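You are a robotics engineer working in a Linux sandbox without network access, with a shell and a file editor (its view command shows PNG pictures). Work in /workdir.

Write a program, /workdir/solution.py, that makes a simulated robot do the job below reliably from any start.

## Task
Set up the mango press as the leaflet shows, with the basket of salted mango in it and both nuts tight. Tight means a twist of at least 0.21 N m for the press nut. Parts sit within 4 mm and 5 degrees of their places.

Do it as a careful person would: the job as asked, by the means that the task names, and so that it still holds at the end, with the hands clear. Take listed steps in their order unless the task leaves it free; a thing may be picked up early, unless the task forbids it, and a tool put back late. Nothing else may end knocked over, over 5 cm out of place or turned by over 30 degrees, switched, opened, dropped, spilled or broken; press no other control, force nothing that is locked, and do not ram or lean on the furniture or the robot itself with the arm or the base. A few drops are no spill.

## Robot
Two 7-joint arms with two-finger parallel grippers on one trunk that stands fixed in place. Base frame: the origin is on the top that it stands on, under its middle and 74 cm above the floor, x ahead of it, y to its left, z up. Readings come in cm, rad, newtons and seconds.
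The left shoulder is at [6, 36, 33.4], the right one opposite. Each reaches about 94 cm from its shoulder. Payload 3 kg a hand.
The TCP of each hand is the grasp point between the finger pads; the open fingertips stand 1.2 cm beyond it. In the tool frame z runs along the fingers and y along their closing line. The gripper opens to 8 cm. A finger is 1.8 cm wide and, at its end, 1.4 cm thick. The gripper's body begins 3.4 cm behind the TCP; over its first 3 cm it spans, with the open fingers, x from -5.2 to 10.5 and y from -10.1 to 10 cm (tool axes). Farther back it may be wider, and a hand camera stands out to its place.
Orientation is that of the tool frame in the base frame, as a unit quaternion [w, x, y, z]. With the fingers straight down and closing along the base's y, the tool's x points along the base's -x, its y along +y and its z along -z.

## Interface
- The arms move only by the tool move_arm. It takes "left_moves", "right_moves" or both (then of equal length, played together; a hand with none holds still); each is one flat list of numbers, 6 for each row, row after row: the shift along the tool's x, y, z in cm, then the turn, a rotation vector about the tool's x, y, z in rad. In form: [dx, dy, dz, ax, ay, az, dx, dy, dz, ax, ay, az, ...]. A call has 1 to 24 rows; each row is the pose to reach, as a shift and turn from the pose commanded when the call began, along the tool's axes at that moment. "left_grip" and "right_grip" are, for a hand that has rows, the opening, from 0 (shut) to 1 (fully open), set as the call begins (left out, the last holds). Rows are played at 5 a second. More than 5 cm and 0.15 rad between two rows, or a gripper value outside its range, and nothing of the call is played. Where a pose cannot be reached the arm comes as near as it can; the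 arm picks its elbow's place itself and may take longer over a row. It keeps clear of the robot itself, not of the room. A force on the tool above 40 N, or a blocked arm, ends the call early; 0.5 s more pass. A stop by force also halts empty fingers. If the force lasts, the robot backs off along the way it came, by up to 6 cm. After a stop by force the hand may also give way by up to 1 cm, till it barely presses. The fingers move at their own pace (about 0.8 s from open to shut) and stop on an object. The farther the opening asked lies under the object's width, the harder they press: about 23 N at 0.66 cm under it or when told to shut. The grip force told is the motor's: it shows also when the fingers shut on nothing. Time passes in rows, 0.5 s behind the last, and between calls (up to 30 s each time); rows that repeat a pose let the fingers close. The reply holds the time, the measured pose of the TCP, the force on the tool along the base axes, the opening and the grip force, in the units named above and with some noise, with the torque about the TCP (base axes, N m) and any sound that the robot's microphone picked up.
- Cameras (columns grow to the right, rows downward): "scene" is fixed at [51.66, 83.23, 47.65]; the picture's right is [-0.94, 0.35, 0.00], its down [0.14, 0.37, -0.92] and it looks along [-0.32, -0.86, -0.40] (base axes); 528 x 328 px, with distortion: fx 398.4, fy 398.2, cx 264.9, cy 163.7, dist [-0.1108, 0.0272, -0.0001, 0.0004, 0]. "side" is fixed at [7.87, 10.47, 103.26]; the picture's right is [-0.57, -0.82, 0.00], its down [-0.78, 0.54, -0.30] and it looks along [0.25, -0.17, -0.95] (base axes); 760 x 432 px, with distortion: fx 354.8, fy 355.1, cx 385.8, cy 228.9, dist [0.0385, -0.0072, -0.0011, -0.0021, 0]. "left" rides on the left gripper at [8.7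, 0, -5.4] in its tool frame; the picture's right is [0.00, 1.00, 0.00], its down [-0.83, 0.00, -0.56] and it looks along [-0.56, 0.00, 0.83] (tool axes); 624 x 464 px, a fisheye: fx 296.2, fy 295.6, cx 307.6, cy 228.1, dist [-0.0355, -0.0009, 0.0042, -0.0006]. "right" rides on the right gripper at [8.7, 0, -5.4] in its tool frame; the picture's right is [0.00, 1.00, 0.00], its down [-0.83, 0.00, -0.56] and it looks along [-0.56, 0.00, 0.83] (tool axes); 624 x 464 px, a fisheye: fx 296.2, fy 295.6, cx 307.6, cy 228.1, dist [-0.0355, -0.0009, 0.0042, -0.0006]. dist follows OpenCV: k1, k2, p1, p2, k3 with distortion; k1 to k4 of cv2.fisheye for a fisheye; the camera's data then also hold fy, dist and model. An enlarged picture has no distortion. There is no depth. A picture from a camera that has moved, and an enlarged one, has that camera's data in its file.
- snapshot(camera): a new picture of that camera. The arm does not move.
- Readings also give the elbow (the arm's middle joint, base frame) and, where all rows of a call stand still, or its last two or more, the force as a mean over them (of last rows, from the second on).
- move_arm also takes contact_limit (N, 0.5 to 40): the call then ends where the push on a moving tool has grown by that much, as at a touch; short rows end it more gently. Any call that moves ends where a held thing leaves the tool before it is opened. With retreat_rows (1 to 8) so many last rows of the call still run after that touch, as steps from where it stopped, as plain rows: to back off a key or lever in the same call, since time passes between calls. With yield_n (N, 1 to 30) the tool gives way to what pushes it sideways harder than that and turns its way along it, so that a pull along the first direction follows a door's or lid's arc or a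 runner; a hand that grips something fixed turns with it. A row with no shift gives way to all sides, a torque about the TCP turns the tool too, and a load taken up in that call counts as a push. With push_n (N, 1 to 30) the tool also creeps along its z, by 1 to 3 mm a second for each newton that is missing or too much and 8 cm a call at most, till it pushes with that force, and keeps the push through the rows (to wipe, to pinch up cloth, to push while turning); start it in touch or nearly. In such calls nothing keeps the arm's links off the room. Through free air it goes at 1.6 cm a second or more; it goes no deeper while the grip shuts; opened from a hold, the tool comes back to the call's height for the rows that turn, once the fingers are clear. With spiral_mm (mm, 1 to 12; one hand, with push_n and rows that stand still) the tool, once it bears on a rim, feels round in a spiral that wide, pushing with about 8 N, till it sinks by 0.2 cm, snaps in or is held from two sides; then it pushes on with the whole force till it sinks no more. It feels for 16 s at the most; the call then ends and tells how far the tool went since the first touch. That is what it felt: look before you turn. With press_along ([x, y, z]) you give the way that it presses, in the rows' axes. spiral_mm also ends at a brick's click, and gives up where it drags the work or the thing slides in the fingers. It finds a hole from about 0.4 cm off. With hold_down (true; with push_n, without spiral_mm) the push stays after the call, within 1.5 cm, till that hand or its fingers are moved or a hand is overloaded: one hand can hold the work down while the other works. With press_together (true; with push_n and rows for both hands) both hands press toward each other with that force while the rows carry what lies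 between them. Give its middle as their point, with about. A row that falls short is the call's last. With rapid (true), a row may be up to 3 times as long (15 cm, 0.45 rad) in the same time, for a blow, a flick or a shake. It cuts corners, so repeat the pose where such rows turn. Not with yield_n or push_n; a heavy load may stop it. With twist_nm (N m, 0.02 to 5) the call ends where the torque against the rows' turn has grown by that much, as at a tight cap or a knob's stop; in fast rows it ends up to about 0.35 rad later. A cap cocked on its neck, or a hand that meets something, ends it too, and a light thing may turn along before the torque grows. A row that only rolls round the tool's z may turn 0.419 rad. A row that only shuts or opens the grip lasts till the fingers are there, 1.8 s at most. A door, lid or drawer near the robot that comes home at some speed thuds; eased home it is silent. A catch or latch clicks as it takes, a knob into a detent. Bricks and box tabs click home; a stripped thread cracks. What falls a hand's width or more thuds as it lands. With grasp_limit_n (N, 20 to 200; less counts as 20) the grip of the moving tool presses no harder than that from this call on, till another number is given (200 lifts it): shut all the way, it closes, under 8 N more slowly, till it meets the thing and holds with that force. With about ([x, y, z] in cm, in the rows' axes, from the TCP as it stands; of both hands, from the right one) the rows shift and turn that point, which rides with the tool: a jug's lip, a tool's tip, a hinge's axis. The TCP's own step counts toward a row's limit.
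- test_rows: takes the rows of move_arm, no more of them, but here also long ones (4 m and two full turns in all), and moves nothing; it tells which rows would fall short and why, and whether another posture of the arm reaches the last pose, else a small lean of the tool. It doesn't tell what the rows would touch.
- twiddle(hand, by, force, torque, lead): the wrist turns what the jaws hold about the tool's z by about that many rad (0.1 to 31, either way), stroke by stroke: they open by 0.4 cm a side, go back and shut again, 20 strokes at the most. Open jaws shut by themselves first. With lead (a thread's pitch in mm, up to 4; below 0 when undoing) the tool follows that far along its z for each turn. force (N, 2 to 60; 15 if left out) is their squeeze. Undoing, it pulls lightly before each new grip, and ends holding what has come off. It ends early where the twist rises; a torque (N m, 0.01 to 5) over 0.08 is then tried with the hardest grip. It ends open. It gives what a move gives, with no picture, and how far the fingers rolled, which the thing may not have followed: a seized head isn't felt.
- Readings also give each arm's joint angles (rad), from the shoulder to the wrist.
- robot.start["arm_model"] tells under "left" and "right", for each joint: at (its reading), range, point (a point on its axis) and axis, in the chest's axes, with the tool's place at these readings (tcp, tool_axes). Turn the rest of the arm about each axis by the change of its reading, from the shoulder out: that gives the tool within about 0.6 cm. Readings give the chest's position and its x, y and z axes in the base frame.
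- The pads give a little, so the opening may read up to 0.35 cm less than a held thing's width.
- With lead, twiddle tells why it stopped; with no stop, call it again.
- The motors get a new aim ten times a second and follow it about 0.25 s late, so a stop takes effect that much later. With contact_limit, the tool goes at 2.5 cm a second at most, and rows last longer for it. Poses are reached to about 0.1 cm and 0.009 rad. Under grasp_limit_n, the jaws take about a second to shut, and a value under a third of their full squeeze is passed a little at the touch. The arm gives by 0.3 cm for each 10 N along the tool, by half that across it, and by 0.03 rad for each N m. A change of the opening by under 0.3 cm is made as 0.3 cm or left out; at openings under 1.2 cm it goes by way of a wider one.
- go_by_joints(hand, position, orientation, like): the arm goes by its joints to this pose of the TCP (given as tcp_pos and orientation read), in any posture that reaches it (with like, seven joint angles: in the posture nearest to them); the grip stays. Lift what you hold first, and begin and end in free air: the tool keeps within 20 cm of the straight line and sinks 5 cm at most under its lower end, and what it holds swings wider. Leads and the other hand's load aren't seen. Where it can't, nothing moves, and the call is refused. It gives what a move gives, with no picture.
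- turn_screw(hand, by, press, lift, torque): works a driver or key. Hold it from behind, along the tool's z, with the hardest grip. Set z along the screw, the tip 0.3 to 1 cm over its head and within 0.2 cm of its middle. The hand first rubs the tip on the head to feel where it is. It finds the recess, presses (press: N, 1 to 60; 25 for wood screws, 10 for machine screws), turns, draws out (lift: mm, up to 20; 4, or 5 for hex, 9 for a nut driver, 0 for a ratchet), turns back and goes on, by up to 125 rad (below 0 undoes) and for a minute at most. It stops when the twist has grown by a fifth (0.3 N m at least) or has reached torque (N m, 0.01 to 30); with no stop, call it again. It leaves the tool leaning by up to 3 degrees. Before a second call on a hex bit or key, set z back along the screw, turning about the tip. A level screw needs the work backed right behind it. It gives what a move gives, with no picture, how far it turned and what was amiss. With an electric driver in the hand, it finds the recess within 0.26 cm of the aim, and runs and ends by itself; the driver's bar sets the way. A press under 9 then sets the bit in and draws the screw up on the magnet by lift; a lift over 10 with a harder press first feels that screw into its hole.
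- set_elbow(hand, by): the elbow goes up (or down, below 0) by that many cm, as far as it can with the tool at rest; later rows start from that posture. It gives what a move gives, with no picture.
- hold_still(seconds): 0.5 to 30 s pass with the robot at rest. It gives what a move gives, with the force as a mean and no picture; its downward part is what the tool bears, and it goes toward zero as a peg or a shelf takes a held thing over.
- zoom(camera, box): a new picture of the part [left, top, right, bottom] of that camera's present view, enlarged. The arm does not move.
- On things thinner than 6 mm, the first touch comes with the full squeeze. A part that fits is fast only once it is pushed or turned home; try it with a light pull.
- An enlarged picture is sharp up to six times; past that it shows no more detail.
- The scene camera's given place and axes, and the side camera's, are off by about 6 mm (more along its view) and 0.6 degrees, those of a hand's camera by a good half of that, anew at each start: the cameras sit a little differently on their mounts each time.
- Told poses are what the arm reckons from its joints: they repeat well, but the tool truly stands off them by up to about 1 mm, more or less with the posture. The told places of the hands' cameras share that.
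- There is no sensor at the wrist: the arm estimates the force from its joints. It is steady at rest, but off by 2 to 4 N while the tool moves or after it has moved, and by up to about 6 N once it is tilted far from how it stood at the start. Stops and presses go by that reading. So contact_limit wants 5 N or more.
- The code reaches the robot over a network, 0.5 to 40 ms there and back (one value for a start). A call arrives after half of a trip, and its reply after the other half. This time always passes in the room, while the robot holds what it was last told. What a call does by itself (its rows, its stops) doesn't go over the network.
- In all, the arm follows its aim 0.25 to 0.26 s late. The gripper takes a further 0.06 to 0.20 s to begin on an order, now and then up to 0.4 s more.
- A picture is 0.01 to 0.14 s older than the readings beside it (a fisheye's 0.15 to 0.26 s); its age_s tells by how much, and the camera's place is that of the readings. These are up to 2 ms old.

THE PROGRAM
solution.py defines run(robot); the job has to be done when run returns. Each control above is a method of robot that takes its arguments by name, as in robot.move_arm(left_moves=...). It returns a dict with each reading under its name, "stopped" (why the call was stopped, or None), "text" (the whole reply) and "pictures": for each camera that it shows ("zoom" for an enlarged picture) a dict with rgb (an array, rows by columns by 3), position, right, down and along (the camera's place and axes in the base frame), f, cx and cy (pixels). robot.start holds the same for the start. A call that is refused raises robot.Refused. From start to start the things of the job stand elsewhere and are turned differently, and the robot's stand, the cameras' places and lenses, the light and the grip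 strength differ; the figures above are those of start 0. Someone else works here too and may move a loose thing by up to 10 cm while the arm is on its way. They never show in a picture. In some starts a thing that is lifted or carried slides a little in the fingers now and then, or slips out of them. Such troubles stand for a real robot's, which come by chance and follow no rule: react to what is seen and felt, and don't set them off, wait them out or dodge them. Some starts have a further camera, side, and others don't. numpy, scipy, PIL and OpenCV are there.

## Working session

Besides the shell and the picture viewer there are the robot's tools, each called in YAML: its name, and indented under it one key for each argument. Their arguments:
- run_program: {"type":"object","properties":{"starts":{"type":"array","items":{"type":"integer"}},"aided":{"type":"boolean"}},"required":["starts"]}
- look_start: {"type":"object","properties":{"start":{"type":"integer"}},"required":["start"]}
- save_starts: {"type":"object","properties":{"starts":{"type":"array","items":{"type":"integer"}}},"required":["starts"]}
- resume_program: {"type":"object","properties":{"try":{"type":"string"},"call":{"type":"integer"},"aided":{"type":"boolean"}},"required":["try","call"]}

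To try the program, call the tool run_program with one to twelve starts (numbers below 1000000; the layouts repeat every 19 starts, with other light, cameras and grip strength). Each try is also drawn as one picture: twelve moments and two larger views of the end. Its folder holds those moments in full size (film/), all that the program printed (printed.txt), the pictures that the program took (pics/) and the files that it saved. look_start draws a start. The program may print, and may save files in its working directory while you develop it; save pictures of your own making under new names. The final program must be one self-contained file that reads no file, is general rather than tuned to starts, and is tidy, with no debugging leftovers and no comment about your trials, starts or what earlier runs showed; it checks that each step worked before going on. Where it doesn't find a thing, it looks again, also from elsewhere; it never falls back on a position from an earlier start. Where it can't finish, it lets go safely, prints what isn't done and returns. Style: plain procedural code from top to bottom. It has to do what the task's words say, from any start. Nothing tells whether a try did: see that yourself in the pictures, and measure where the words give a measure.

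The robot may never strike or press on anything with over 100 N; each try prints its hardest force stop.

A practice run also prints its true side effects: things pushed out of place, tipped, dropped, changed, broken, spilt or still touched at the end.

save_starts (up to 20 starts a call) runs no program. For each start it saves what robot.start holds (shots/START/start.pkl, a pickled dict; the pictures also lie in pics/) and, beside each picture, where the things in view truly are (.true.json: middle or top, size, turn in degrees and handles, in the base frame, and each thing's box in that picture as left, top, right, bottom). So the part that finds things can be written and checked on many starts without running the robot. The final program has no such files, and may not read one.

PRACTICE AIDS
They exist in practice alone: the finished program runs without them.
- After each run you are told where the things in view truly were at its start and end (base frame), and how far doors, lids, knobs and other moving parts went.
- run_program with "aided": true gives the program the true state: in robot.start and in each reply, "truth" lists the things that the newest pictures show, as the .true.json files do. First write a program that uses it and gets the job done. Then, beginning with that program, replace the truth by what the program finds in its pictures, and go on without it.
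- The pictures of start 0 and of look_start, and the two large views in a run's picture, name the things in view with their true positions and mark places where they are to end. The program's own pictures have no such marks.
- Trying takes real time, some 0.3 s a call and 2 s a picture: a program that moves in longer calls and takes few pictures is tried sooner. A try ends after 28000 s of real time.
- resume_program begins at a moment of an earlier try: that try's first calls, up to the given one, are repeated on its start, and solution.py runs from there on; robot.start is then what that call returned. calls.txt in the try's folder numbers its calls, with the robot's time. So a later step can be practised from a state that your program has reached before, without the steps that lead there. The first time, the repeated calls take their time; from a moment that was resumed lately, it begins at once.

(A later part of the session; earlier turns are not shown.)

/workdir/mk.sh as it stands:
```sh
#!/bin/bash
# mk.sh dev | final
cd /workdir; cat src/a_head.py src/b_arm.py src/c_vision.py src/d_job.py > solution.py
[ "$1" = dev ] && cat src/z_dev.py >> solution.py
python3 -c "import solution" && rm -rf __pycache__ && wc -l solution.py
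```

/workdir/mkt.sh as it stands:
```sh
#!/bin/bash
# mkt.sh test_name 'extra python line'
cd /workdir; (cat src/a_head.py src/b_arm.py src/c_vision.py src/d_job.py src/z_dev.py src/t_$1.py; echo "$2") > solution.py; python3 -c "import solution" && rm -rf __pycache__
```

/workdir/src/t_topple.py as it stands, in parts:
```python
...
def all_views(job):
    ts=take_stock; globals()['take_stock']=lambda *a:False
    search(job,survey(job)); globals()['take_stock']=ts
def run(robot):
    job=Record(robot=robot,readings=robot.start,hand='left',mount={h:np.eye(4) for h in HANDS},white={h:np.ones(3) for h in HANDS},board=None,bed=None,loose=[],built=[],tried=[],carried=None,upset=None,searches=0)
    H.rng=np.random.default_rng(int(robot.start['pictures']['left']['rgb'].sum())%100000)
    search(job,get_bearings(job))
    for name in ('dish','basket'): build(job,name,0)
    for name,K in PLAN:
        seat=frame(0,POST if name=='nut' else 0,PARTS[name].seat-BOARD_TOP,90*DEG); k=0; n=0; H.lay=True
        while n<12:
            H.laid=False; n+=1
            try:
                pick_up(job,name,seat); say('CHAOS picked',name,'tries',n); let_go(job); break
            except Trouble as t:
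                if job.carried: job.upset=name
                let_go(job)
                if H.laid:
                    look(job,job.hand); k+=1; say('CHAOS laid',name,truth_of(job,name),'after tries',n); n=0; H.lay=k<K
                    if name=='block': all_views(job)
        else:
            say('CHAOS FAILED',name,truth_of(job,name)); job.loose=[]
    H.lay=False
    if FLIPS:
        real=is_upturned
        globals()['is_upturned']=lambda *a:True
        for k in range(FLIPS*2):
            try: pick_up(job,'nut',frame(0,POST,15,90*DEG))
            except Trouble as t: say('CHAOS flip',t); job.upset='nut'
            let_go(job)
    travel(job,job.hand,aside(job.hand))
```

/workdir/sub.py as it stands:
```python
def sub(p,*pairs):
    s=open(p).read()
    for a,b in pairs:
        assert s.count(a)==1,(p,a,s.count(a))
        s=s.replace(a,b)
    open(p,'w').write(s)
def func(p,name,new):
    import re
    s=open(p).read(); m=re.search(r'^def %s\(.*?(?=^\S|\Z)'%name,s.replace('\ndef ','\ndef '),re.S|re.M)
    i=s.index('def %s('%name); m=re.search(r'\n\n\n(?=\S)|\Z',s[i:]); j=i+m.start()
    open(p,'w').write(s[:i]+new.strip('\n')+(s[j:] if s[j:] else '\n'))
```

```bash
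cd /workdir && cat src/d_job.py src/z_dev.py
```

```text
# ---------------------------------------------------------------- finding the way about

def survey(job, inward=0):
    """Both hands look along the board, each from its own end. Going by the joints keeps the elbows upright."""
    for hand in (job.hand, other(job.hand)):
        vantage = pointing_down(44, (27 - inward) * SIDE[hand], 34, -90 * DEG * SIDE[hand])
        if rise(job, hand, TRAVEL + 6) or swing_to(job, hand, vantage, upright_joints(hand, vantage)):
            must(travel(job, hand, vantage), "going to look at the board")
    return [look(job, hand) for hand in HANDS]


def tune_camera(job, hand, first_view):
    """Looks at the bed from three more sides and learns how this hand's camera sits."""
    views = [first_view]
    for yaw, z, ahead in ((30, 22, 1), (-60, 30, -2), (-150, 22, 1)):
        vantage = job.bed @ pointing_down(0, 0, z - BOARD_TOP, yaw * DEG * SIDE[hand]) @ frame(ahead)
        if go_to(job, [(hand, [vantage])]):
            views.append(look(job, hand))
    mount, bed, board, support = calibrate(views, job.bed, job.board)
    if len(views) < 3 or support < 0.55:
        return False
    job.mount[hand], job.bed, job.board = job.mount[hand] @ mount, bed, board
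    first_view.eye = first_view.eye @ mount
    return True


def get_bearings(job):
    """Finds the board and the bed and tunes both cameras. Gives two views of the board."""
    for hand in HANDS:
        must(rise(job, hand, 34, 3.0), "raising the hands")
    for inward in (0, 7, -5):
        views = survey(job, inward)
        job.board = find_base(views, "board")
        if job.board is None:
            continue
        for hand, view in zip(HANDS, views):
            job.white[hand] = view.white = board_colour(view, job.board)
        job.bed = find_base(views, "bed")
        if job.bed is not None and tune_camera(job, "right", views[1]) and tune_camera(job, "left", views[0]):
            return views
    raise Trouble("the press bed was not found")


def overlaps(name, pose, things):
    """Whether a part at this pose would take up room that one of those things has."""
    feet, sky = apply(pose, top_face(name)) * [1, 1, 0], frame(*pose[:2, 3], 1000)
    return any(behind(feet, sky, SHAPES[kind], there, 0).mean() > (0.05 if kind == name else 0.25)
               for kind, there in things)


def take_stock(job, views):
    """Lists the loose parts that these views show. Tells whether all of them showed well."""
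    job.loose, complete = [], True
    for name in ("basket", "plate", "bar", "dish", "block", "nut"):
        wanted = (2 if name == "nut" else 1) - sum(name == built for built, _ in job.built)
        if not wanted:
            continue
        for view in views:
            if name not in view.finds:
                view.finds[name] = find(job, view, name, standing(job) + job.loose)
        for pose, sure in sorted((hit for view in views for hit in view.finds[name]), key=lambda hit: -hit[1]):
            if wanted and sure > SURE and not overlaps(name, pose, job.loose):
                job.loose.append((name, pose))
                wanted -= 1
                complete &= sure > SURE + 0.08
        complete &= not wanted
    return complete


def search(job, views):
    """Takes stock, and looks from further places as long as a part is missing. No two searches look alike."""
    swing = 35 * np.sin(2 * job.searches)
    job.searches += 1
    for (x, y, yaw), side in product(((2, 17, 0), (-3, 22, 180), (0, 8, 90), (-4, 7, 200), (6, 28, 40)), (-1, 1)):
        if take_stock(job, views):
            return
        vantage = job.board @ pointing_down(x, side * y, 27, side * (yaw + swing) * DEG)
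        hands = sorted(HANDS, key=lambda hand: awkwardness(hand, vantage, 8, obstacles(job)))
        hand = go_to(job, [(hand, [vantage]) for hand in hands])
        if hand:
            views = views + [look(job, hand)]
    take_stock(job, views)


def place_of(job, name):
    """Where a loose part of this kind was last seen; if nowhere, the hands look for it anew."""
    if all(name != loose for loose, _ in job.loose):
        search(job, survey(job))
    for loose, pose in job.loose:
        if name == loose:
            return pose
    raise Trouble(f"the {name} was not found")


# ---------------------------------------------------------------- picking up

def aim_grasp(job, plan):
    """Looks at the part from where the hand is and lays the grasp on it."""
    name, place = plan.name, place_of(job, plan.name)
    view = look(job, plan.hand)
    job.loose = [thing for thing in job.loose if thing[1] is not place]
    screens = standing(job) + job.loose
    pose, sure = locate(job, view, name, place, screens, 0.25)
    for elsewhere, surer in find(job, view, name, screens):
        if surer > sure + 0.1 and not overlaps(name, elsewhere, job.loose):
            pose, sure = elsewhere, surer
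    if sure < SURE:
        raise Trouble(f"the {name} is no longer where it was")
    if np.dot(pose[:, 0], place[:, 0]) < 0:
        pose = pose @ frame(yaw=np.pi)
    job.loose.insert(0, (name, pose))
    if apart(pose, place) > 0.7 or np.linalg.norm(turn_of(pose @ inverse(place))) > 5 * DEG:
        raise Trouble(f"the {name} has been moved")
    plan.grasp = pose @ inverse(place) @ plan.grasp


def go_down(job, plan, goal):
    stopped = move(job, plan.hand, goal, 0.5, contact_limit=9) or settle(job, plan.hand, goal)
    if stopped:
        job.loose = []
    must(stopped, f"reaching for the {plan.name}")


def grips(job, hand, part):
    return max(0.04, part.width - 0.5) < opening(job, hand) < part.width + 0.4


def pick_up(job, name, seat):
    """Takes the part up, right way round, and gives the plan for carrying it to its seat."""
    part, plan = PARTS[name], make_plan(job, name, place_of(job, name), seat)
    hand = plan.hand
    job.tried.append(plan)
    must(travel(job, hand, drawn_back(plan.grasp, carry_height(name))), f"going to the {name}")
    set_jaws(job, hand, free_width(plan))
    aim_grasp(job, plan)
    go_down(job, plan, plan.grasp @ frame(z=part.grip - part.height - 2.5))
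    aim_grasp(job, plan)
    go_down(job, plan, plan.grasp)
    job.carried, plan.place = plan, job.loose.pop(0)[1]
    set_jaws(job, hand, 0)
    if not grips(job, hand, plan):
        raise Trouble(f"the fingers did not close on the {name}")
    job.tried.clear()
    if plan.seat is None:
        shift(job, plan)
        raise Trouble(f"the {name} had to be stood in the open first")
    must(rise(job, hand, carry_height(name), 1.5), f"lifting the {name}")
    if name == "nut" and is_upturned(look(job, hand), plan.hold):
        turn_over(job, plan)
        raise Trouble("the nut lay upside down")
    return plan


def shift(job, plan):
    """Takes the held part to its clear spot, low over the table if nothing stands in the way."""
    hand, points, height = plan.hand, obstacles(job), max(plan.grasp[2, 3], plan.rest[2, 3]) + 2
    low_way = between(hand, at_height(plan.grasp, height), at_height(plan.rest, height), 2.0, 0.3)
    if not in_reach(job, hand, low_way[::3]) or any(
            clearance(hand, pose, plan.width, points) < 0.5
            or np.linalg.norm(points[:, :2] - pose[:2, 3], axis=1).min() < plan.width / 2 + 1.5 for pose in low_way):
        height = TRAVEL + 2
    for pose in (plan.grasp, plan.rest):
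        must(move(job, hand, at_height(pose, height), 1.0), f"taking the {plan.name} into the open")
    move(job, hand, frame(z=-0.2) @ plan.rest, 0.5, contact_limit=8)
    plan.grasp, plan.place = tool(job, hand), plan.spot


def free_spot(job, hand, hold):
    """A plan to stand the held nut on a clear part of the board, near at hand."""
    def cost(spot):
        return awkwardness(hand, spot @ inverse(hold), free_width(NUT), points) + apart(spot, aside(hand)) / 10

    points = obstacles(job)
    place = min(clear_spots(job, points), key=cost)
    return Record(name="nut", hand=hand, width=NUT.width, hold=hold, place=place, grasp=place @ inverse(hold))


def turn_over(job, plan):
    """Passes an upturned nut to the other hand, which takes it from the far side.

    The hands meet level and face to face over the press, with their fingers crosswise.
    """
    giver, taker, width = plan.hand, other(plan.hand), free_width(NUT)
    spin, last_joint = {"left": 135 * DEG, "right": -45 * DEG}, {"left": 1.43, "right": -0.14}
    holds = {giver: plan.hold, taker: frame(z=0.3) @ FLIP}
    meets = {hand: nudge([40, 0, 34, -SIDE[hand] * 90 * DEG, 0, 0]) @ frame(yaw=spin[hand]) @ inverse(holds[hand])
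             for hand in HANDS}
    waits = {hand: pointing_down(44, 20 * SIDE[hand], 34, 0) for hand in HANDS}
    set_jaws(job, taker, width)
    stopped = rise(job, giver, 30)
    for hand in (giver, taker):
        level = [0.3, -0.3, 0.0, 2.77, 1.7, 1.45, last_joint[hand]]
        stopped = stopped or travel(job, hand, waits[hand]) or swing_to(job, hand, meets[hand] @ frame(z=-9), level)
    for hand in (giver, taker):
        stopped = stopped or move(job, hand, meets[hand], 0.5, contact_limit=9) or settle(job, hand, meets[hand])
    if not stopped:
        set_jaws(job, taker, 0)
        if grips(job, taker, NUT):
            job.hand, job.carried = taker, free_spot(job, taker, frame(z=NUT.height) @ holds[taker])
        set_jaws(job, other(job.hand), width)
    for hand in (other(job.hand), job.hand):
        if tilt_of(tool(job, hand)) > 45 * DEG:
            move(job, hand, meets[hand] @ frame(z=-9), 1.0)
            swing_to(job, hand, waits[hand], upright_joints(hand, waits[hand]))
    take_turn(job, job.hand)


def put_back(job, plan):
    """Takes the held part back to where it stood, or else straight down till it rests."""
    hand, here, stopped = plan.hand, tool(job, plan.hand), None
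    if apart(here, drawn_back(plan.grasp, here[2, 3])) > 1:
        height = max(carry_height(plan.name) + 3, here[2, 3])
        stopped = move(job, hand, at_height(here, height), 1.0) or move(job, hand, drawn_back(plan.grasp, height), 2.0)
    if not stopped:
        move(job, hand, frame(z=-0.1) @ plan.grasp, 0.5, contact_limit=8)
    elif "left the tool" not in stopped:
        move(job, hand, at_height(tool(job, hand), plan.grasp[2, 3]), 0.5, contact_limit=8)


def let_go(job):
    """Puts back what the working hand still holds, and takes the hand up."""
    plan, hand = job.carried, job.hand
    if plan:
        call(job, "hold_still", seconds=1.5)
        if opening(job, hand) > 0.04 and np.linalg.norm((tool(job, hand) - plan.grasp)[:3, 3]) > 0.5:
            put_back(job, plan)
        set_jaws(job, hand, free_width(plan))
        job.carried = None
        job.loose.insert(0, (plan.name, plan.place))
    rise(job, hand, TRAVEL)


# ---------------------------------------------------------------- building

def tool_for(job, plan, foot):
    """Where the tool has to be for the held part to stand over its seat with its foot at this height."""
    return frame(z=foot - PARTS[plan.name].seat) @ job.bed @ plan.seat @ inverse(plan.hold)


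def measure_hold(plan, view, least):
    """Notes how the part lies in the fingers, if the fit has that support. Tells whether it has."""
    hold, support = see_held(view, plan.name, plan.hold)
    if support > least:
        plan.grasp, plan.hold = plan.grasp @ plan.hold @ inverse(hold), hold
    return support > least


def check_hold(job, plan):
    """Makes sure that the part is in the fingers and fit to be set down. Gives the picture."""
    view = look(job, plan.hand)
    held = opening(job, plan.hand) > 0.04 and measure_hold(plan, view, SURE)
    if not held or tilt_of(inverse(plan.first_hold) @ plan.hold) > 12 * DEG:
        raise Trouble(f"the {plan.name} does not lie in the fingers as it should")
    return view


def lift_clear(job, plan, foot):
    """Lifts the held part to this height and levels it, till it shows level there."""
    for _ in range(3):
        part = tool(job, plan.hand) @ plan.hold
        level = frame(*part[:2, 3], foot, yaw_of(part))
        must(move(job, plan.hand, level @ inverse(plan.hold), 1.0), f"lifting the {plan.name}")
        if tilt_of(check_hold(job, plan).tool @ plan.hold) < 3 * DEG:
            return
    raise Trouble(f"the {plan.name} hangs crooked")


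def line_up(job, plan):
    """Measures the held part and the press in one picture. Tells how far the press has moved."""
    view, before = check_hold(job, plan), job.bed
    if not track_press(job, view, [(plan.name, view.tool @ plan.hold)]):
        raise Trouble("the press cannot be made out")
    return apart(job.bed, before)


def is_home(job, plan):
    """Whether the held part has come down to its seat. The press may hide much of it by now."""
    measure_hold(plan, look(job, plan.hand), 0.45)
    return (tool(job, plan.hand) @ plan.hold)[2, 3] < PARTS[plan.name].seat + 0.3


def lower_home(job, plan):
    """Carries the part over its seat and lowers it till it rests there."""
    name, hand, part = plan.name, plan.hand, PARTS[plan.name]
    doing, high, low = f"bringing the {name} to the press", carry_height(name) - part.grip, part.entry + 0.8
    # The bar would hide the press from the camera, so it halts beside it for the pictures.
    beside = frame(6.0 if name == "bar" else 0)
    for attempt in range(4):
        lift_clear(job, plan, high)
        must(move(job, hand, beside @ tool_for(job, plan, high), 2.5), doing)
        line_up(job, plan)
        must(move(job, hand, beside @ tool_for(job, plan, high), 1.0), doing)
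        if (move(job, hand, beside @ tool_for(job, plan, low), 0.5, contact_limit=9) or line_up(job, plan) > 0.5
                or move(job, hand, tool_for(job, plan, low), 0.5, contact_limit=9)):
            continue
        must(settle(job, hand, tool_for(job, plan, part.entry + 0.4)), doing)
        move(job, hand, tool_for(job, plan, part.seat - 0.35), 0.2, contact_limit=8)
        if is_home(job, plan):
            return
        if attempt and tilt_of(tool(job, hand) @ plan.hold) < 3 * DEG:
            down = [float(value) for value in -tool(job, hand)[2, :3]]
            call(job, "move_arm", **{hand + "_moves": [0.0] * 12}, push_n=7, spiral_mm=3, press_along=down)
            if is_home(job, plan):
                return
    raise Trouble(f"the {name} did not go into its place")


def set_down(job, plan):
    lower_home(job, plan)
    set_jaws(job, plan.hand, plan.width + 1.2)
    job.carried = None
    must(rise(job, plan.hand, max(TRAVEL, tool(job, plan.hand)[2, 3] + 5)), f"leaving the {plan.name}")


def sits_well(job, name, seat):
    """Whether the part shows on its seat, from where the hand is or else from two other sides."""
    if shows_seated(job, look(job, job.hand), name, seat):
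        return True
    for yaw in (50, -50):
        vantage = pointing_down(*(job.bed @ seat)[:2, 3], TRAVEL + 3, yaw * DEG)
        hand = go_to(job, [(hand, [vantage]) for hand in (job.hand, other(job.hand))])
        if hand and shows_seated(job, look(job, hand), name, seat):
            return True
    return False


# ---------------------------------------------------------------- tightening

def nut_approach(job, hand, seat, yaw=0.0):
    """The tool's poses over the nut on its post and round it."""
    axis = job.bed @ seat
    yaw += azimuth(hand, axis) - SIDE[hand] * 60 * DEG
    return [pointing_down(*axis[:2, 3], z, yaw) for z in (TRAVEL, NUT_SEAT + 1.9)]


def reach_nut(job, hand, seat, yaw):
    """Lowers the open hand round the nut. The press stands loose and may creep, so it is measured each time."""
    if not sits_well(job, "nut", seat):
        raise Trouble("the nut does not show on its post")
    above, grip = nut_approach(job, hand, seat, yaw)
    take_turn(job, hand)
    must(travel(job, hand, above) or move(job, hand, grip, 0.4, contact_limit=8) or settle(job, hand, grip),
         "reaching for the nut on its post")


def leave_nut(job, hand):
    set_jaws(job, hand, free_width(NUT))
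    must(rise(job, hand, TRAVEL, 1.0) or unwind(job, hand), "leaving the nut")


def run_down(job, hand, seat, angle):
    """Turns the nut on by that angle. Tells whether the twist rose to that of a tight nut."""
    reach_nut(job, hand, seat, 0.0)
    stopped = call(job, "twiddle", hand=hand, by=angle, lead=PITCH_MM, torque=TIGHT_NM)["stopped"] or ""
    leave_nut(job, hand)
    return "twist" in stopped


def stroke(job, hand, seat, yaw, angle, step, **options):
    """Turns the nut with one grip, taken at that yaw; tells why the hand stopped early, or None."""
    reach_nut(job, hand, seat, yaw)
    set_jaws(job, hand, 0, force=30)
    stopped = roll(job, hand, angle, step, **options) if grips(job, hand, NUT) else "the fingers missed it"
    leave_nut(job, hand)
    return stopped


def feels_tight(job, hand, seat, yaw):
    """Whether a slow stroke meets the twist of a tight nut."""
    return "torque" in (stroke(job, hand, seat, yaw, 0.8, 0.1, twist_nm=TIGHT_NM) or "")


def snug_up(job, hand, seat):
    """Adds a margin with quick strokes, which pass on more twist than slow ones before the pads slip."""
    for yaw in np.arange(6) * 0.17:
        must(stroke(job, hand, seat, yaw, 2.0, 0.41), "snugging the nut up")


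def tighten(job, start):
    """Screws the nut down from the top of its post till it is felt tight. Gives its pose there."""
    seat = at_height(start, NUT_SEAT - BOARD_TOP)
    hand = go_to(job, [(hand, nut_approach(job, hand, seat)) for hand in (job.hand, other(job.hand))])
    if not hand:
        raise Trouble("neither hand can get at the nut on its post")
    set_jaws(job, hand, free_width(NUT))
    for pose in (start, (start + seat) / 2):
        run_down(job, hand, pose, 17.5)
    if not any(run_down(job, hand, seat, 7.0) or feels_tight(job, hand, seat, yaw) for yaw in np.arange(8) * 0.1):
        raise Trouble("the nut did not come down tight")
    snug_up(job, hand, seat)
    if not sits_well(job, "nut", seat):
        raise Trouble("the nut does not show on its seat")
    return seat


# ---------------------------------------------------------------- the job

def build(job, name, y):
    """Puts one part on the press, with fresh tries where something goes wrong."""
    seat, brought = frame(0, y, PARTS[name].seat - BOARD_TOP, 90 * DEG), False
    for tries_left in range(24, -1, -1):
        try:
            if not (brought and sits_well(job, name, seat)):
                plan = pick_up(job, name, seat)
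                brought = True
                set_down(job, plan)
                if not sits_well(job, name, seat):
                    raise Trouble(f"the {name} does not sit in its place")
            job.built.append((name, tighten(job, seat) if name == "nut" else seat))
            return
        except Trouble as trouble:
            if not tries_left:
                raise
            print(f"Trying the {name} again: {trouble}.")
            if brought or job.carried:
                job.upset = name
            let_go(job)


def run(robot):
    # loose and built list the parts on the table and on the press, tried the grasps that failed,
    # carried is the plan of the part in the hand, and upset names a part that may have fallen.
    job = Record(robot=robot, readings=robot.start, hand="left",
                 mount={hand: np.eye(4) for hand in HANDS}, white={hand: np.ones(3) for hand in HANDS},
                 board=None, bed=None, loose=[], built=[], tried=[], carried=None, upset=None, searches=0)
    steps = [("dish", 0), ("basket", 0), ("plate", 0), ("block", 0), ("bar", 0), ("nut", POST), ("nut", -POST)]
    try:
        search(job, get_bearings(job))
        for name, y in steps:
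            build(job, name, y)
        print("The mango press is set up, and both nuts are tight.")
    except Trouble as trouble:
        let_go(job)
        print(f"Stopped: {trouble}. Not done: {', '.join(name for name, _ in steps[len(job.built):])}.")
    travel(job, job.hand, aside(job.hand))


# ==== DEV HOOKS
import pickle, time
NAMES={'brine dish':'dish','mango basket':'basket','pressing plate':'plate','pressure block':'block','press bar':'bar','press nut':'nut','press bed':'bed'}
LOG=[]; STATE=Record(job=None,truth=None,worst=0)
def say(*a):
    with open('log.txt','a') as f: print(f"[{STATE.job.readings['time_s']:.0f} p{len(LOG)}]",*a,file=f)
def r2(a): return np.round(a,2).tolist()
_call=call
def call(job,control,**a):
    STATE.job=job
    before=job.readings.get(a.get('hand','')+'_elbow')
    r=_call(job,control,**a)
    if r.get('truth'): STATE.truth=r['truth']
    if 'right_elbow' in r:
        gap=r['right_elbow'][1]-(job.board[1,3] if job.board is not None else 8.3)+52
        if gap<4: say('ELBOW gap',round(gap,1),r['right_elbow'],r['right_tcp_pos'])
    if 'text' not in r: say('  stop REFUSED',r['stopped'][:200]); return r
    if control=='test_rows' and 'fall short' in r['text']: say('  no:',r['text'][:110].replace('\n',' '))
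    if control=='twiddle': say('twiddle',a,r.get('fingers rolled'),r.get('strokes'),r['stopped'],r[a['hand']+'_tcp_pos'],r[a['hand']+'_wrist_force'],r[a['hand']+'_wrist_torque'])
    elif r['stopped'] and 'force' in r['stopped']: say('  stop FORCE',control,r['stopped'][:150],[(r[h+'_tcp_pos'],r[h+'_wrist_force']) for h in HANDS],[f.name for f in __import__('traceback').extract_stack()[-6:-1]])
    elif r['stopped']: say('  stop',control,r['stopped'][:110],r.get(job.hand+'_tcp_pos'),r.get(job.hand+'_wrist_force'))
    if a.get(job.hand+'_grip')==0: say('  grip',r[job.hand+'_gripper_force'],r[job.hand+'_opening'])
    if 'spiral_mm' in a or control=='go_by_joints' and (elbow_astray(job,a['hand']) or np.abs(np.array(a['like'])-r[a['hand']+'_joint angles']).max()>0.7): say(control,a if 'spiral_mm' in a else (a['hand'],before,r[a['hand']+'_elbow'],r2(r[a['hand']+'_joint angles'])),r['text'][-300:].replace('\n',' ') if 'spiral_mm' in a else '')
    for line in r['text'].split('\n'):
        if line.lower().startswith(('sound','heard')): say('SOUND',line)
    return r
_look=look
def look(job,hand):
    STATE.truth=None; v=_look(job,hand); T=[]
    for t in STATE.truth or []:
        if t['name'] in NAMES:
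            n=NAMES[t['name']]; c=t['centre']
            T.append((n,frame(c[0],c[1],c[2]-t['size'][2]/2 if n!='bed' else 0.8,(t['yaw']+(90 if n=='bed' else 0))*DEG),t['tilt']))
    import sys
    LOG.append(dict(tag=sys._getframe(1).f_code.co_name,hand=hand,pic={k:x for k,x in v.lens.items() if k!='rgb'},tool=v.tool,opening=opening(job,hand),T=T,bed=job.bed,board=job.board,built=list(job.built),white=job.white[hand],upset=job.upset,truth=STATE.truth,loose=list(job.loose),mount=job.mount[hand],time=job.readings['time_s'],plan=job.carried and dict(vars(job.carried))))
    pickle.dump(LOG,open('log.pkl','wb')); v.T=T
    return v
def off(view,name,pose):
    c=[(p,t) for n,p,t in view.T if n==name]
    if not c: return ''
    p,t=min(c,key=lambda a:np.linalg.norm(a[0][:3,3]-pose[:3,3])); return f"err {r2((pose-p)[:3,3])} tilt {t} yaw {yaw_of(p)/DEG:.0f}"
def hook(name,show):
    f=globals()[name]
    def g(*a,**k):
        r=f(*a,**k); show(r,*a,**k); return r
    globals()[name]=g
hook('calibrate',lambda r,*a:say('calib',r2(r[0][:3,3]),r2(r[1][:2,3]),r2(r[2][:2,3]),round(r[3],2)))
hook('take_stock',lambda r,job,views:say('stock',r,[(n,r2(p[:3,3]),'FALLEN')[:2+has_fallen(p)] for n,p in job.loose]))
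camup=lambda p:round(np.arcsin(p[2,0])/DEG)
hook('choose',lambda c,job,name,ways:say('PLAN',name,'none') if not c else say('PLAN' if c.seat is not None else 'SHIFT',name,c.hand,r2(c.grasp[:3,3]),round(yaw_of(c.grasp@FLIP)/DEG),'->',r2(c.rest[:3,3]),round(yaw_of(c.rest@FLIP)/DEG),'lean',camup(c.grasp),camup(c.rest),'cost',round(c.cost,1),'room',round(clearance(c.hand,c.grasp,free_width(c),obstacles(job,place_of(job,name))),1)))
hook('locate',lambda r,job,view,name,guess,screens,spread:spread==0.25 and say('  locate',name,r2(r[0][:3,3]),round(r[1],2),off(view,name,r[0])))
hook('see_held',lambda r,view,name,hold:say('  held',name,r2(r[0][:3,3]),r2(turn_of(r[0]@inverse(hold))/DEG),'foot',r2((view.tool@r[0])[2,3]),round(r[1],2),'open',LOG[-1]['opening'],off(view,name,view.tool@r[0])))
hook('fit_press',lambda r,job,view,guess,screens,spread:say('  press',r2(r[0][:3,3]),round(yaw_of(r[0])/DEG,1),round(r[1],2),off(view,'bed',r[0])))
hook('refine',lambda r,view,name,pose,screens,spread,reach=8:spread[3]==0.02 and say('  seated',name,r2((inverse(pose)@r[0])[:3,3]),round(tilt_of(r[0])/DEG,1),round(r[1],2),off(view,name,r[0])))
_let_go=let_go
def let_go(job):
    import sys; say('LET GO',sys.exc_info()[1]); _let_go(job)

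import os
if os.path.exists('/workdir/chaos.py'): exec(open('/workdir/chaos.py').read())


def after(name):
    f=globals()[name]
    def g(job,hand,grip,*a):
        r=f(job,hand,grip,*a)
        if STATE.truth is not None and (r or name=='snug_up'):
            v=look(job,hand); say('  after', 'seated nut',off(v,'nut',job.bed@grip),'bed',[(r2(p[:2,3]),round(yaw_of(p)/DEG)) for n,p,t in v.T if n=='bed'])
        return r
    globals()[name]=g
after('run_down'); after('snug_up'); after('feels_tight')


def watch(name):
    f=globals()[name]
    def g(job,hand,*a,**k):
        r=f(job,hand,*a,**k)
        q=job.readings; say('   ',name,hand,q[hand+'_tcp_pos'],round(yaw_of(tool(job,hand)@FLIP)/DEG),'open',q[hand+'_opening'],q[hand+'_wrist_force'],r)
        return r
    globals()[name]=g
if os.path.exists('/workdir/watch'):
    for n in('move','roll','set_jaws'): watch(n)
```

```bash
cd /workdir && ./mk.sh final && awk 'length>120' solution.py | wc -l && cp solution.py final_v3.py && rm -rf src_v3 && cp -r src src_v3 && cat rep.sh
```

```text
1443 solution.py
0
#!/bin/bash
for d in runs/$1*; do python3 - $d <<'P'
import sys,re
t=open(sys.argv[1]+'/log.txt').read(); out=[]; tw=''; y0=None; g=None; fresh=True
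for l in t.split('\n'):
    if ' grip ' in l and not g: g=l.split()[3]
    if 'PLAN nut' in l: fresh=True
    if '] twiddle' in l:
        m=re.search(r"'torque': (\S+)\} (\S+) (\d+) (.*?) \[(.*?)\]",l); tw+=('F' if float(m[1])>.35 else '')+f"{float(m[2]):.0f}"+('R' if 'twist' in m[4] else '' if m[4]=='None' else '?'+m[4][:30])+' '
    if 'seated nut' in l:
        m=re.search(r'yaw (-?\d+)',l)
        if m and fresh: y0=int(m[1]); fresh=False; tw+='| '
        elif m: tw+=f"<{(y0-int(m[1])+180)%360-180}> "
    if re.search('SOUND|ELBOW|CHAOS',l) or ('  stop' in l and 'changed by as much' not in l): out.append(re.sub(r'stopped in row \d+|; the commanded.*?(?=\[)|\(the readings.*?(?=\[)',' ',l)[:150])
print(sys.argv[1][5:],'grip',g,tw); [print('   ',o) for o in out]
P
done
```

run_program:
  starts: [120,121,122,123]

```text
start 120: the program ran to its end; ended at 1017 s after 590 calls; force stops 0; side effects: none; picture: runs/065_start120/film.png
truly, at the start (base frame, cm): brine dish middle [38.2, 22.8, 2.1], turned -90.0 degrees; mango basket middle [38.8, -16.2, 4.3], turned -90.0 degrees; pressing plate middle [24.7, 23.6, 2.3], turned 31.0 degrees; pressure block middle [39.0, 32.4, 3.5], turned 145.0 degrees; press bar middle [23.8, -18.9, 1.6], turned -90.0 degrees; press nut middle [31.7, -20.8, 1.5], turned 176.0 degrees; press nut middle [39.6, -23.9, 1.5], turned -145.0 degrees; mango press leaflet middle [59.0, 4.2, 13.3], turned -83.0 degrees; press bed middle [33.0, 3.3, 8.6], turned -90.0 degrees; press work board middle [33.0, 3.3, 0.4], turned -90.0 degrees
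truly, at the end (base frame, cm): brine dish middle [32.9, 3.2, 4.2], turned -123.0 degrees; mango basket middle [32.9, 3.3, 6.8], turned -91.0 degrees; pressing plate middle [32.8, 3.3, 10.0], turned 40.0 degrees; pressure block middle [32.8, 3.4, 12.0], turned 108.0 degrees; press bar middle [32.8, 3.3, 14.6], turned -92.0 degrees; press nut middle [32.7, -4.5, 16.1], turned 154.0 degrees; press nut middle [33.1, 11.1, 16.1], turned -87.0 degrees; mango press leaflet middle [59.0, 4.2, 13.3], turned -83.0 degrees
The mango press is set up, and both nuts are tight.

start 121: the program ran to its end; ended at 1007 s after 597 calls; force stops 0; side effects: none; picture: runs/065_start121/film.png
truly, at the start (base frame, cm): brine dish middle [38.2, 22.8, 2.1], turned -90.0 degrees; mango basket middle [38.8, -16.2, 4.3], turned -90.0 degrees; pressing plate middle [21.6, 22.0, 2.3], turned 5.0 degrees; pressure block middle [26.0, 31.6, 3.5], turned -90.0 degrees; press bar middle [23.8, -18.9, 1.6], turned -90.0 degrees; press nut middle [30.9, -20.9, 1.5], turned -31.0 degrees; press nut middle [39.6, -27.1, 1.5], turned 117.0 degrees; mango press leaflet middle [57.4, 3.0, 13.3], turned -92.0 degrees; press bed middle [33.0, 3.3, 8.6], turned -90.0 degrees; press work board middle [33.0, 3.3, 0.4], turned -90.0 degrees
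truly, at the end (base frame, cm): brine dish middle [33.0, 3.3, 4.2], turned -122.0 degrees; mango basket middle [33.2, 3.3, 6.8], turned -90.0 degrees; pressing plate middle [33.2, 3.3, 10.0], turned 29.0 degrees; pressure block middle [33.2, 3.3, 12.0], turned -82.0 degrees; press bar middle [33.1, 3.4, 14.6], turned -91.0 degrees; press nut middle [32.8, -4.4, 16.1], turned -54.0 degrees; press nut middle [33.2, 11.2, 16.1], turned 166.0 degrees; mango press leaflet middle [57.4, 3.0, 13.3], turned -92.0 degrees
The mango press is set up, and both nuts are tight.

start 122: the program ran to its end; ended at 1074 s after 662 calls; force stops 0; side effects: none; picture: runs/065_start122/film.png
truly, at the start (base frame, cm): brine dish middle [38.2, 22.8, 2.1], turned -90.0 degrees; mango basket middle [37.4, -15.3, 4.3], turned -90.0 degrees; pressing plate middle [21.7, 21.8, 2.3], turned 29.0 degrees; pressure block middle [37.6, 32.8, 3.5], turned -131.0 degrees; press bar middle [23.8, -18.9, 1.6], turned -90.0 degrees; press nut middle [30.0, -13.2, 1.5], turned -90.0 degrees; press nut middle [28.5, -24.0, 1.5], turned -171.0 degrees; mango press leaflet middle [57.7, 9.5, 13.3], turned -93.0 degrees; press bed middle [33.0, 3.3, 8.6], turned -90.0 degrees; press work board middle [33.0, 3.3, 0.4], turned -90.0 degrees
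truly, at the end (base frame, cm): brine dish middle [33.0, 3.3, 4.2], turned -53.0 degrees; mango basket middle [33.0, 3.3, 6.8], turned -91.0 degrees; pressing plate middle [33.0, 3.2, 10.0], turned 38.0 degrees; pressure block middle [33.0, 3.2, 12.0], turned -151.0 degrees; press bar middle [33.0, 3.2, 14.6], turned -91.0 degrees; press nut middle [32.8, -4.5, 16.1], turned -123.0 degrees; press nut middle [33.2, 11.1, 16.1], turned 177.0 degrees; mango press leaflet middle [57.7, 9.5, 13.3], turned -93.0 degrees
Trying the dish again: while lifting the dish: stopped in row 1 (right hand): the held thing left the tool.
Trying the dish again: the dish has been moved.
The mango press is set up, and both nuts are tight.

start 123: the program ran to its end; ended at 989 s after 579 calls; force stops 0; side effects: none; picture: runs/065_start123/film.png
truly, at the start (base frame, cm): brine dish middle [38.2, 12.8, 2.1], turned -90.0 degrees; mango basket middle [38.8, -26.2, 4.3], turned -90.0 degrees; pressing plate middle [27.5, 13.2, 2.3], turned 171.0 degrees; pressure block middle [38.3, 21.9, 3.5], turned -70.0 degrees; press bar middle [23.8, -28.9, 1.6], turned -90.0 degrees; press nut middle [43.3, -35.7, 1.5], turned -82.0 degrees; press nut middle [31.5, -28.1, 1.5], turned 119.0 degrees; mango press leaflet middle [58.6, 3.4, 13.3], turned -87.0 degrees; press bed middle [33.0, -6.7, 8.6], turned -90.0 degrees; press work board middle [33.0, -6.7, 0.4], turned -90.0 degrees
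truly, at the end (base frame, cm): brine dish middle [32.5, -6.7, 4.2], turned -123.0 degrees; mango basket middle [32.4, -6.6, 6.8], turned -60.0 degrees; pressing plate middle [32.3, -6.7, 10.0], turned -164.0 degrees; pressure block middle [32.3, -6.7, 12.0], turned -50.0 degrees; press bar middle [32.4, -6.6, 14.6], turned -91.0 degrees; press nut middle [32.7, 1.1, 16.1], turned -10.0 degrees; press nut middle [32.3, -14.5, 16.1], turned 115.0 degrees; mango press leaflet middle [58.6, 3.4, 13.3], turned -87.0 degrees
The mango press is set up, and both nuts are tight.
```

```bash
cd /workdir && ls runs | tail -8 && cmp solution.py final_v3.py && echo same
```

```text
064_start117
064_start118
064_start20
064_start27
065_start120
065_start121
065_start122
065_start123
same
```

View /workdir/runs/065_start122/film.png

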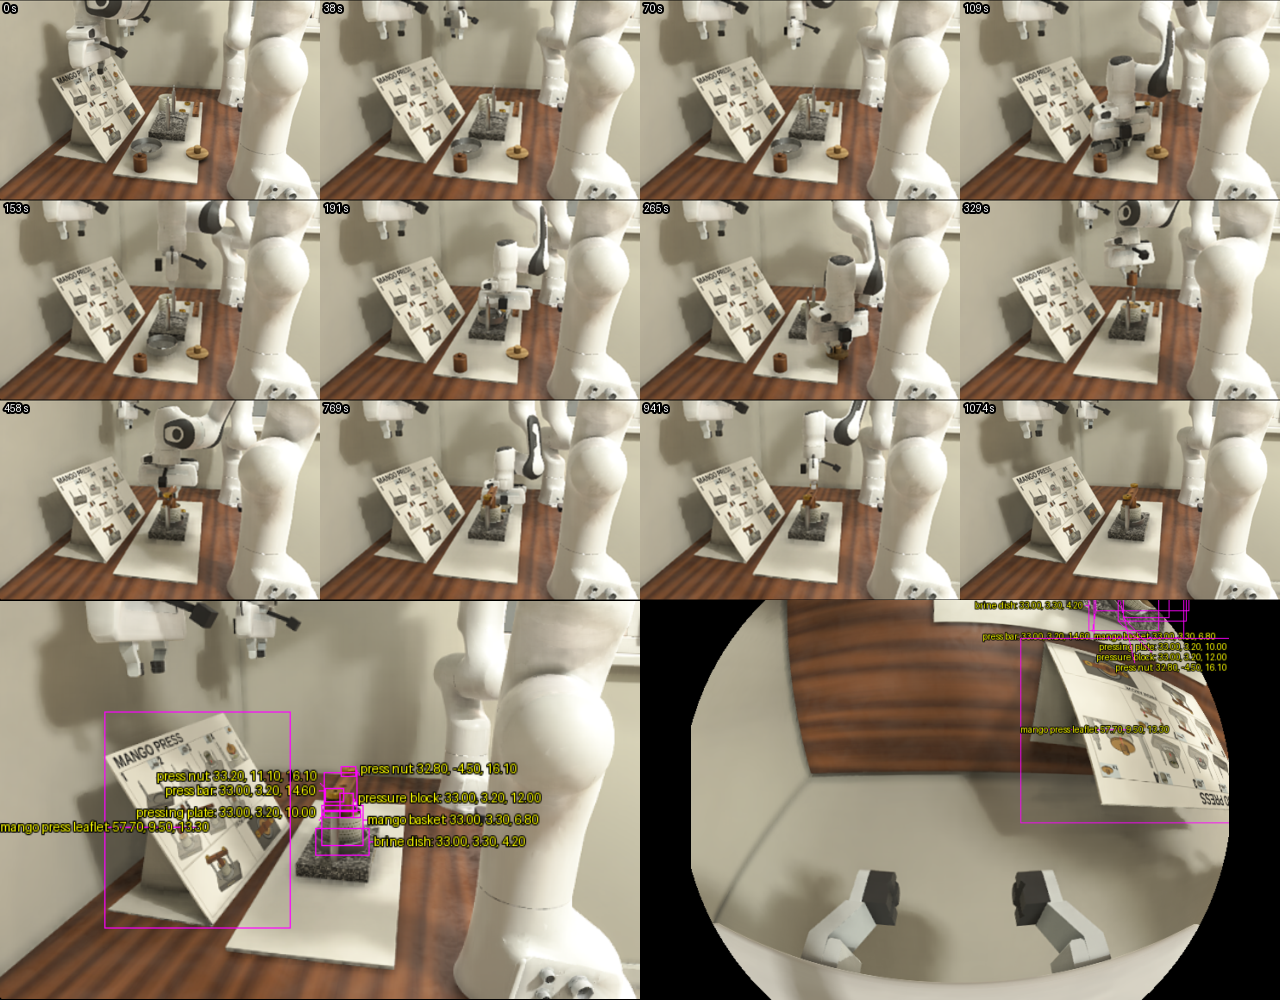

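```bash
cd /workdir
python3 - <<'E'
from sub import sub
sub('src/t_topple.py',("while n<12:","while n<16:"),("                    if name=='block': all_views(job)\n",""))
E
./mkt.sh topple 'PLAN=[("plate",2),("block",2),("nut",1)]; FLIPS=0'
```

```text
(no output)
```

run_program:
  starts: [111,118,20,27]
  aided: true

```text
start 111: the program ran to its end; ended at 3738 s after 2319 calls; force stops 0; side effects: none; picture: runs/066_start111/film.png
truly, at the start (base frame, cm): brine dish middle [38.4, 22.0, 2.1], turned 11.0 degrees; mango basket middle [38.8, -16.2, 4.3], turned -90.0 degrees; pressing plate middle [23.4, 21.2, 2.3], turned -5.0 degrees; pressure block middle [21.9, 10.6, 3.5], turned 175.0 degrees; press bar middle [23.8, -18.9, 1.6], turned -90.0 degrees; press nut middle [30.0, -13.2, 1.5], turned -90.0 degrees; press nut middle [29.8, -21.4, 1.5], turned -150.0 degrees; mango press leaflet middle [60.6, -4.4, 13.3], turned -91.0 degrees; press bed middle [33.0, 3.3, 8.6], turned -90.0 degrees; press work board middle [33.0, 3.3, 0.4], turned -90.0 degrees
truly, at the end (base frame, cm): brine dish middle [33.0, 3.3, 4.2], turned -65.0 degrees; mango basket middle [33.1, 3.3, 6.8], turned -102.0 degrees; pressing plate middle [28.1, 20.8, 2.3], turned -153.0 degrees; pressure block middle [12.1, 24.3, 2.0], turned 87.0 degrees; press bar middle [23.8, -18.9, 1.6], turned -90.0 degrees; press nut middle [30.0, -13.2, 1.5], turned -90.0 degrees; press nut middle [38.1, 30.6, 1.5], turned 75.0 degrees; mango press leaflet middle [60.6, -4.4, 13.3], turned -91.0 degrees
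Trying the basket again: while lifting the basket: stopped in row 5 (left hand): the held thing left the tool.
Trying the basket again: the basket has been moved.

start 118: the program ran to its end; ended at 1299 s after 975 calls; force stops 0; side effects: none; picture: runs/066_start118/film.png
truly, at the start (base frame, cm): brine dish middle [38.2, 22.8, 2.1], turned -90.0 degrees; mango basket middle [40.3, -16.1, 4.3], turned -113.0 degrees; pressing plate middle [24.0, 22.7, 2.3], turned 83.0 degrees; pressure block middle [21.3, 32.7, 3.5], turned -58.0 degrees; press bar middle [23.8, -18.9, 1.6], turned -90.0 degrees; press nut middle [29.5, -23.6, 1.5], turned -26.0 degrees; press nut middle [39.0, -26.3, 1.5], turned 78.0 degrees; mango press leaflet middle [58.7, 0.0, 13.3], turned -87.0 degrees; press bed middle [33.0, 3.3, 8.6], turned -90.0 degrees; press work board middle [33.0, 3.3, 0.4], turned -90.0 degrees
truly, at the end (base frame, cm): brine dish middle [33.0, 3.4, 4.2], turned -60.0 degrees; mango basket middle [33.1, 3.3, 6.8], turned -95.0 degrees; pressing plate middle [32.6, 19.7, 2.5], turned 176.0 degrees; pressure block middle [21.2, 32.7, 3.5], turned -57.0 degrees; press bar middle [23.8, -18.9, 1.6], turned -90.0 degrees; press nut middle [37.8, 30.2, 1.5], turned 105.0 degrees; press nut middle [39.0, -26.3, 1.5], turned 78.0 degrees; mango press leaflet middle [58.7, 0.0, 13.3], turned -87.0 degrees
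Trying the dish again: while lifting the dish: stopped in row 6 (right hand): the held thing left the tool.
Trying the dish again: the dish has been moved.
Trying the dish again: while lifting the dish: stopped in row 8 (right hand): the held thing left the tool.
Trying the basket again: the basket has been moved.

start 20: the program ran to its end; ended at 4648 s after 2788 calls; force stops 0; side effects: none; picture: runs/066_start20/film.png
truly, at the start (base frame, cm): brine dish middle [38.2, 22.8, 2.1], turned -90.0 degrees; mango basket middle [38.8, -16.2, 4.3], turned -90.0 degrees; pressing plate middle [27.1, 23.9, 2.3], turned -175.0 degrees; pressure block middle [26.8, 33.9, 3.5], turned 39.0 degrees; press bar middle [23.8, -18.9, 1.6], turned -90.0 degrees; press nut middle [22.0, -1.2, 1.5], turned 27.0 degrees; press nut middle [31.2, -11.7, 1.5], turned -154.0 degrees; mango press leaflet middle [58.2, 2.5, 13.3], turned -95.0 degrees; press bed middle [33.0, 3.3, 8.6], turned -90.0 degrees; press work board middle [33.0, 3.3, 0.4], turned -90.0 degrees
truly, at the end (base frame, cm): brine dish middle [33.0, 3.3, 4.2], turned -121.0 degrees; mango basket middle [33.1, 3.4, 6.8], turned -79.0 degrees; pressing plate middle [33.5, -17.7, 2.5], turned -114.0 degrees; pressure block middle [19.7, -37.6, 2.0], turned 71.0 degrees; press bar middle [23.8, -18.9, 1.6], turned -90.0 degrees; press nut middle [37.8, 25.4, 1.5], turned -179.0 degrees; press nut middle [31.2, -11.7, 1.5], turned -154.0 degrees; mango press leaflet middle [58.2, 2.5, 13.3], turned -95.0 degrees
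Trying the basket again: while lifting the basket: stopped in row 12 (right hand): the held thing left the tool.
Trying the basket again: the basket has been moved.

start 27: the program ran to its end; ended at 3237 s after 2076 calls; force stops 0; side effects: none; picture: runs/066_start27/film.png
truly, at the start (base frame, cm): brine dish middle [38.2, 22.8, 2.1], turned -90.0 degrees; mango basket middle [37.4, -15.3, 4.3], turned -90.0 degrees; pressing plate middle [21.7, 21.8, 2.3], turned 29.0 degrees; pressure block middle [37.6, 32.8, 3.5], turned -131.0 degrees; press bar middle [23.8, -18.9, 1.6], turned -90.0 degrees; press nut middle [30.0, -13.2, 1.5], turned -90.0 degrees; press nut middle [28.5, -24.0, 1.5], turned -171.0 degrees; mango press leaflet middle [57.7, 9.5, 13.3], turned -93.0 degrees; press bed middle [33.0, 3.3, 8.6], turned -90.0 degrees; press work board middle [33.0, 3.3, 0.4], turned -90.0 degrees
truly, at the end (base frame, cm): brine dish middle [33.0, 3.3, 4.2], turned -122.0 degrees; mango basket middle [33.0, 3.3, 6.8], turned -89.0 degrees; pressing plate middle [30.2, 29.8, 2.3], turned 173.0 degrees; pressure block middle [18.7, 33.3, 2.0], turned -5.0 degrees; press bar middle [23.8, -18.9, 1.6], turned -90.0 degrees; press nut middle [30.0, -13.2, 1.5], turned -90.0 degrees; press nut middle [38.0, -18.7, 1.5], turned 137.0 degrees; mango press leaflet middle [57.7, 9.5, 13.3], turned -93.0 degrees
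```

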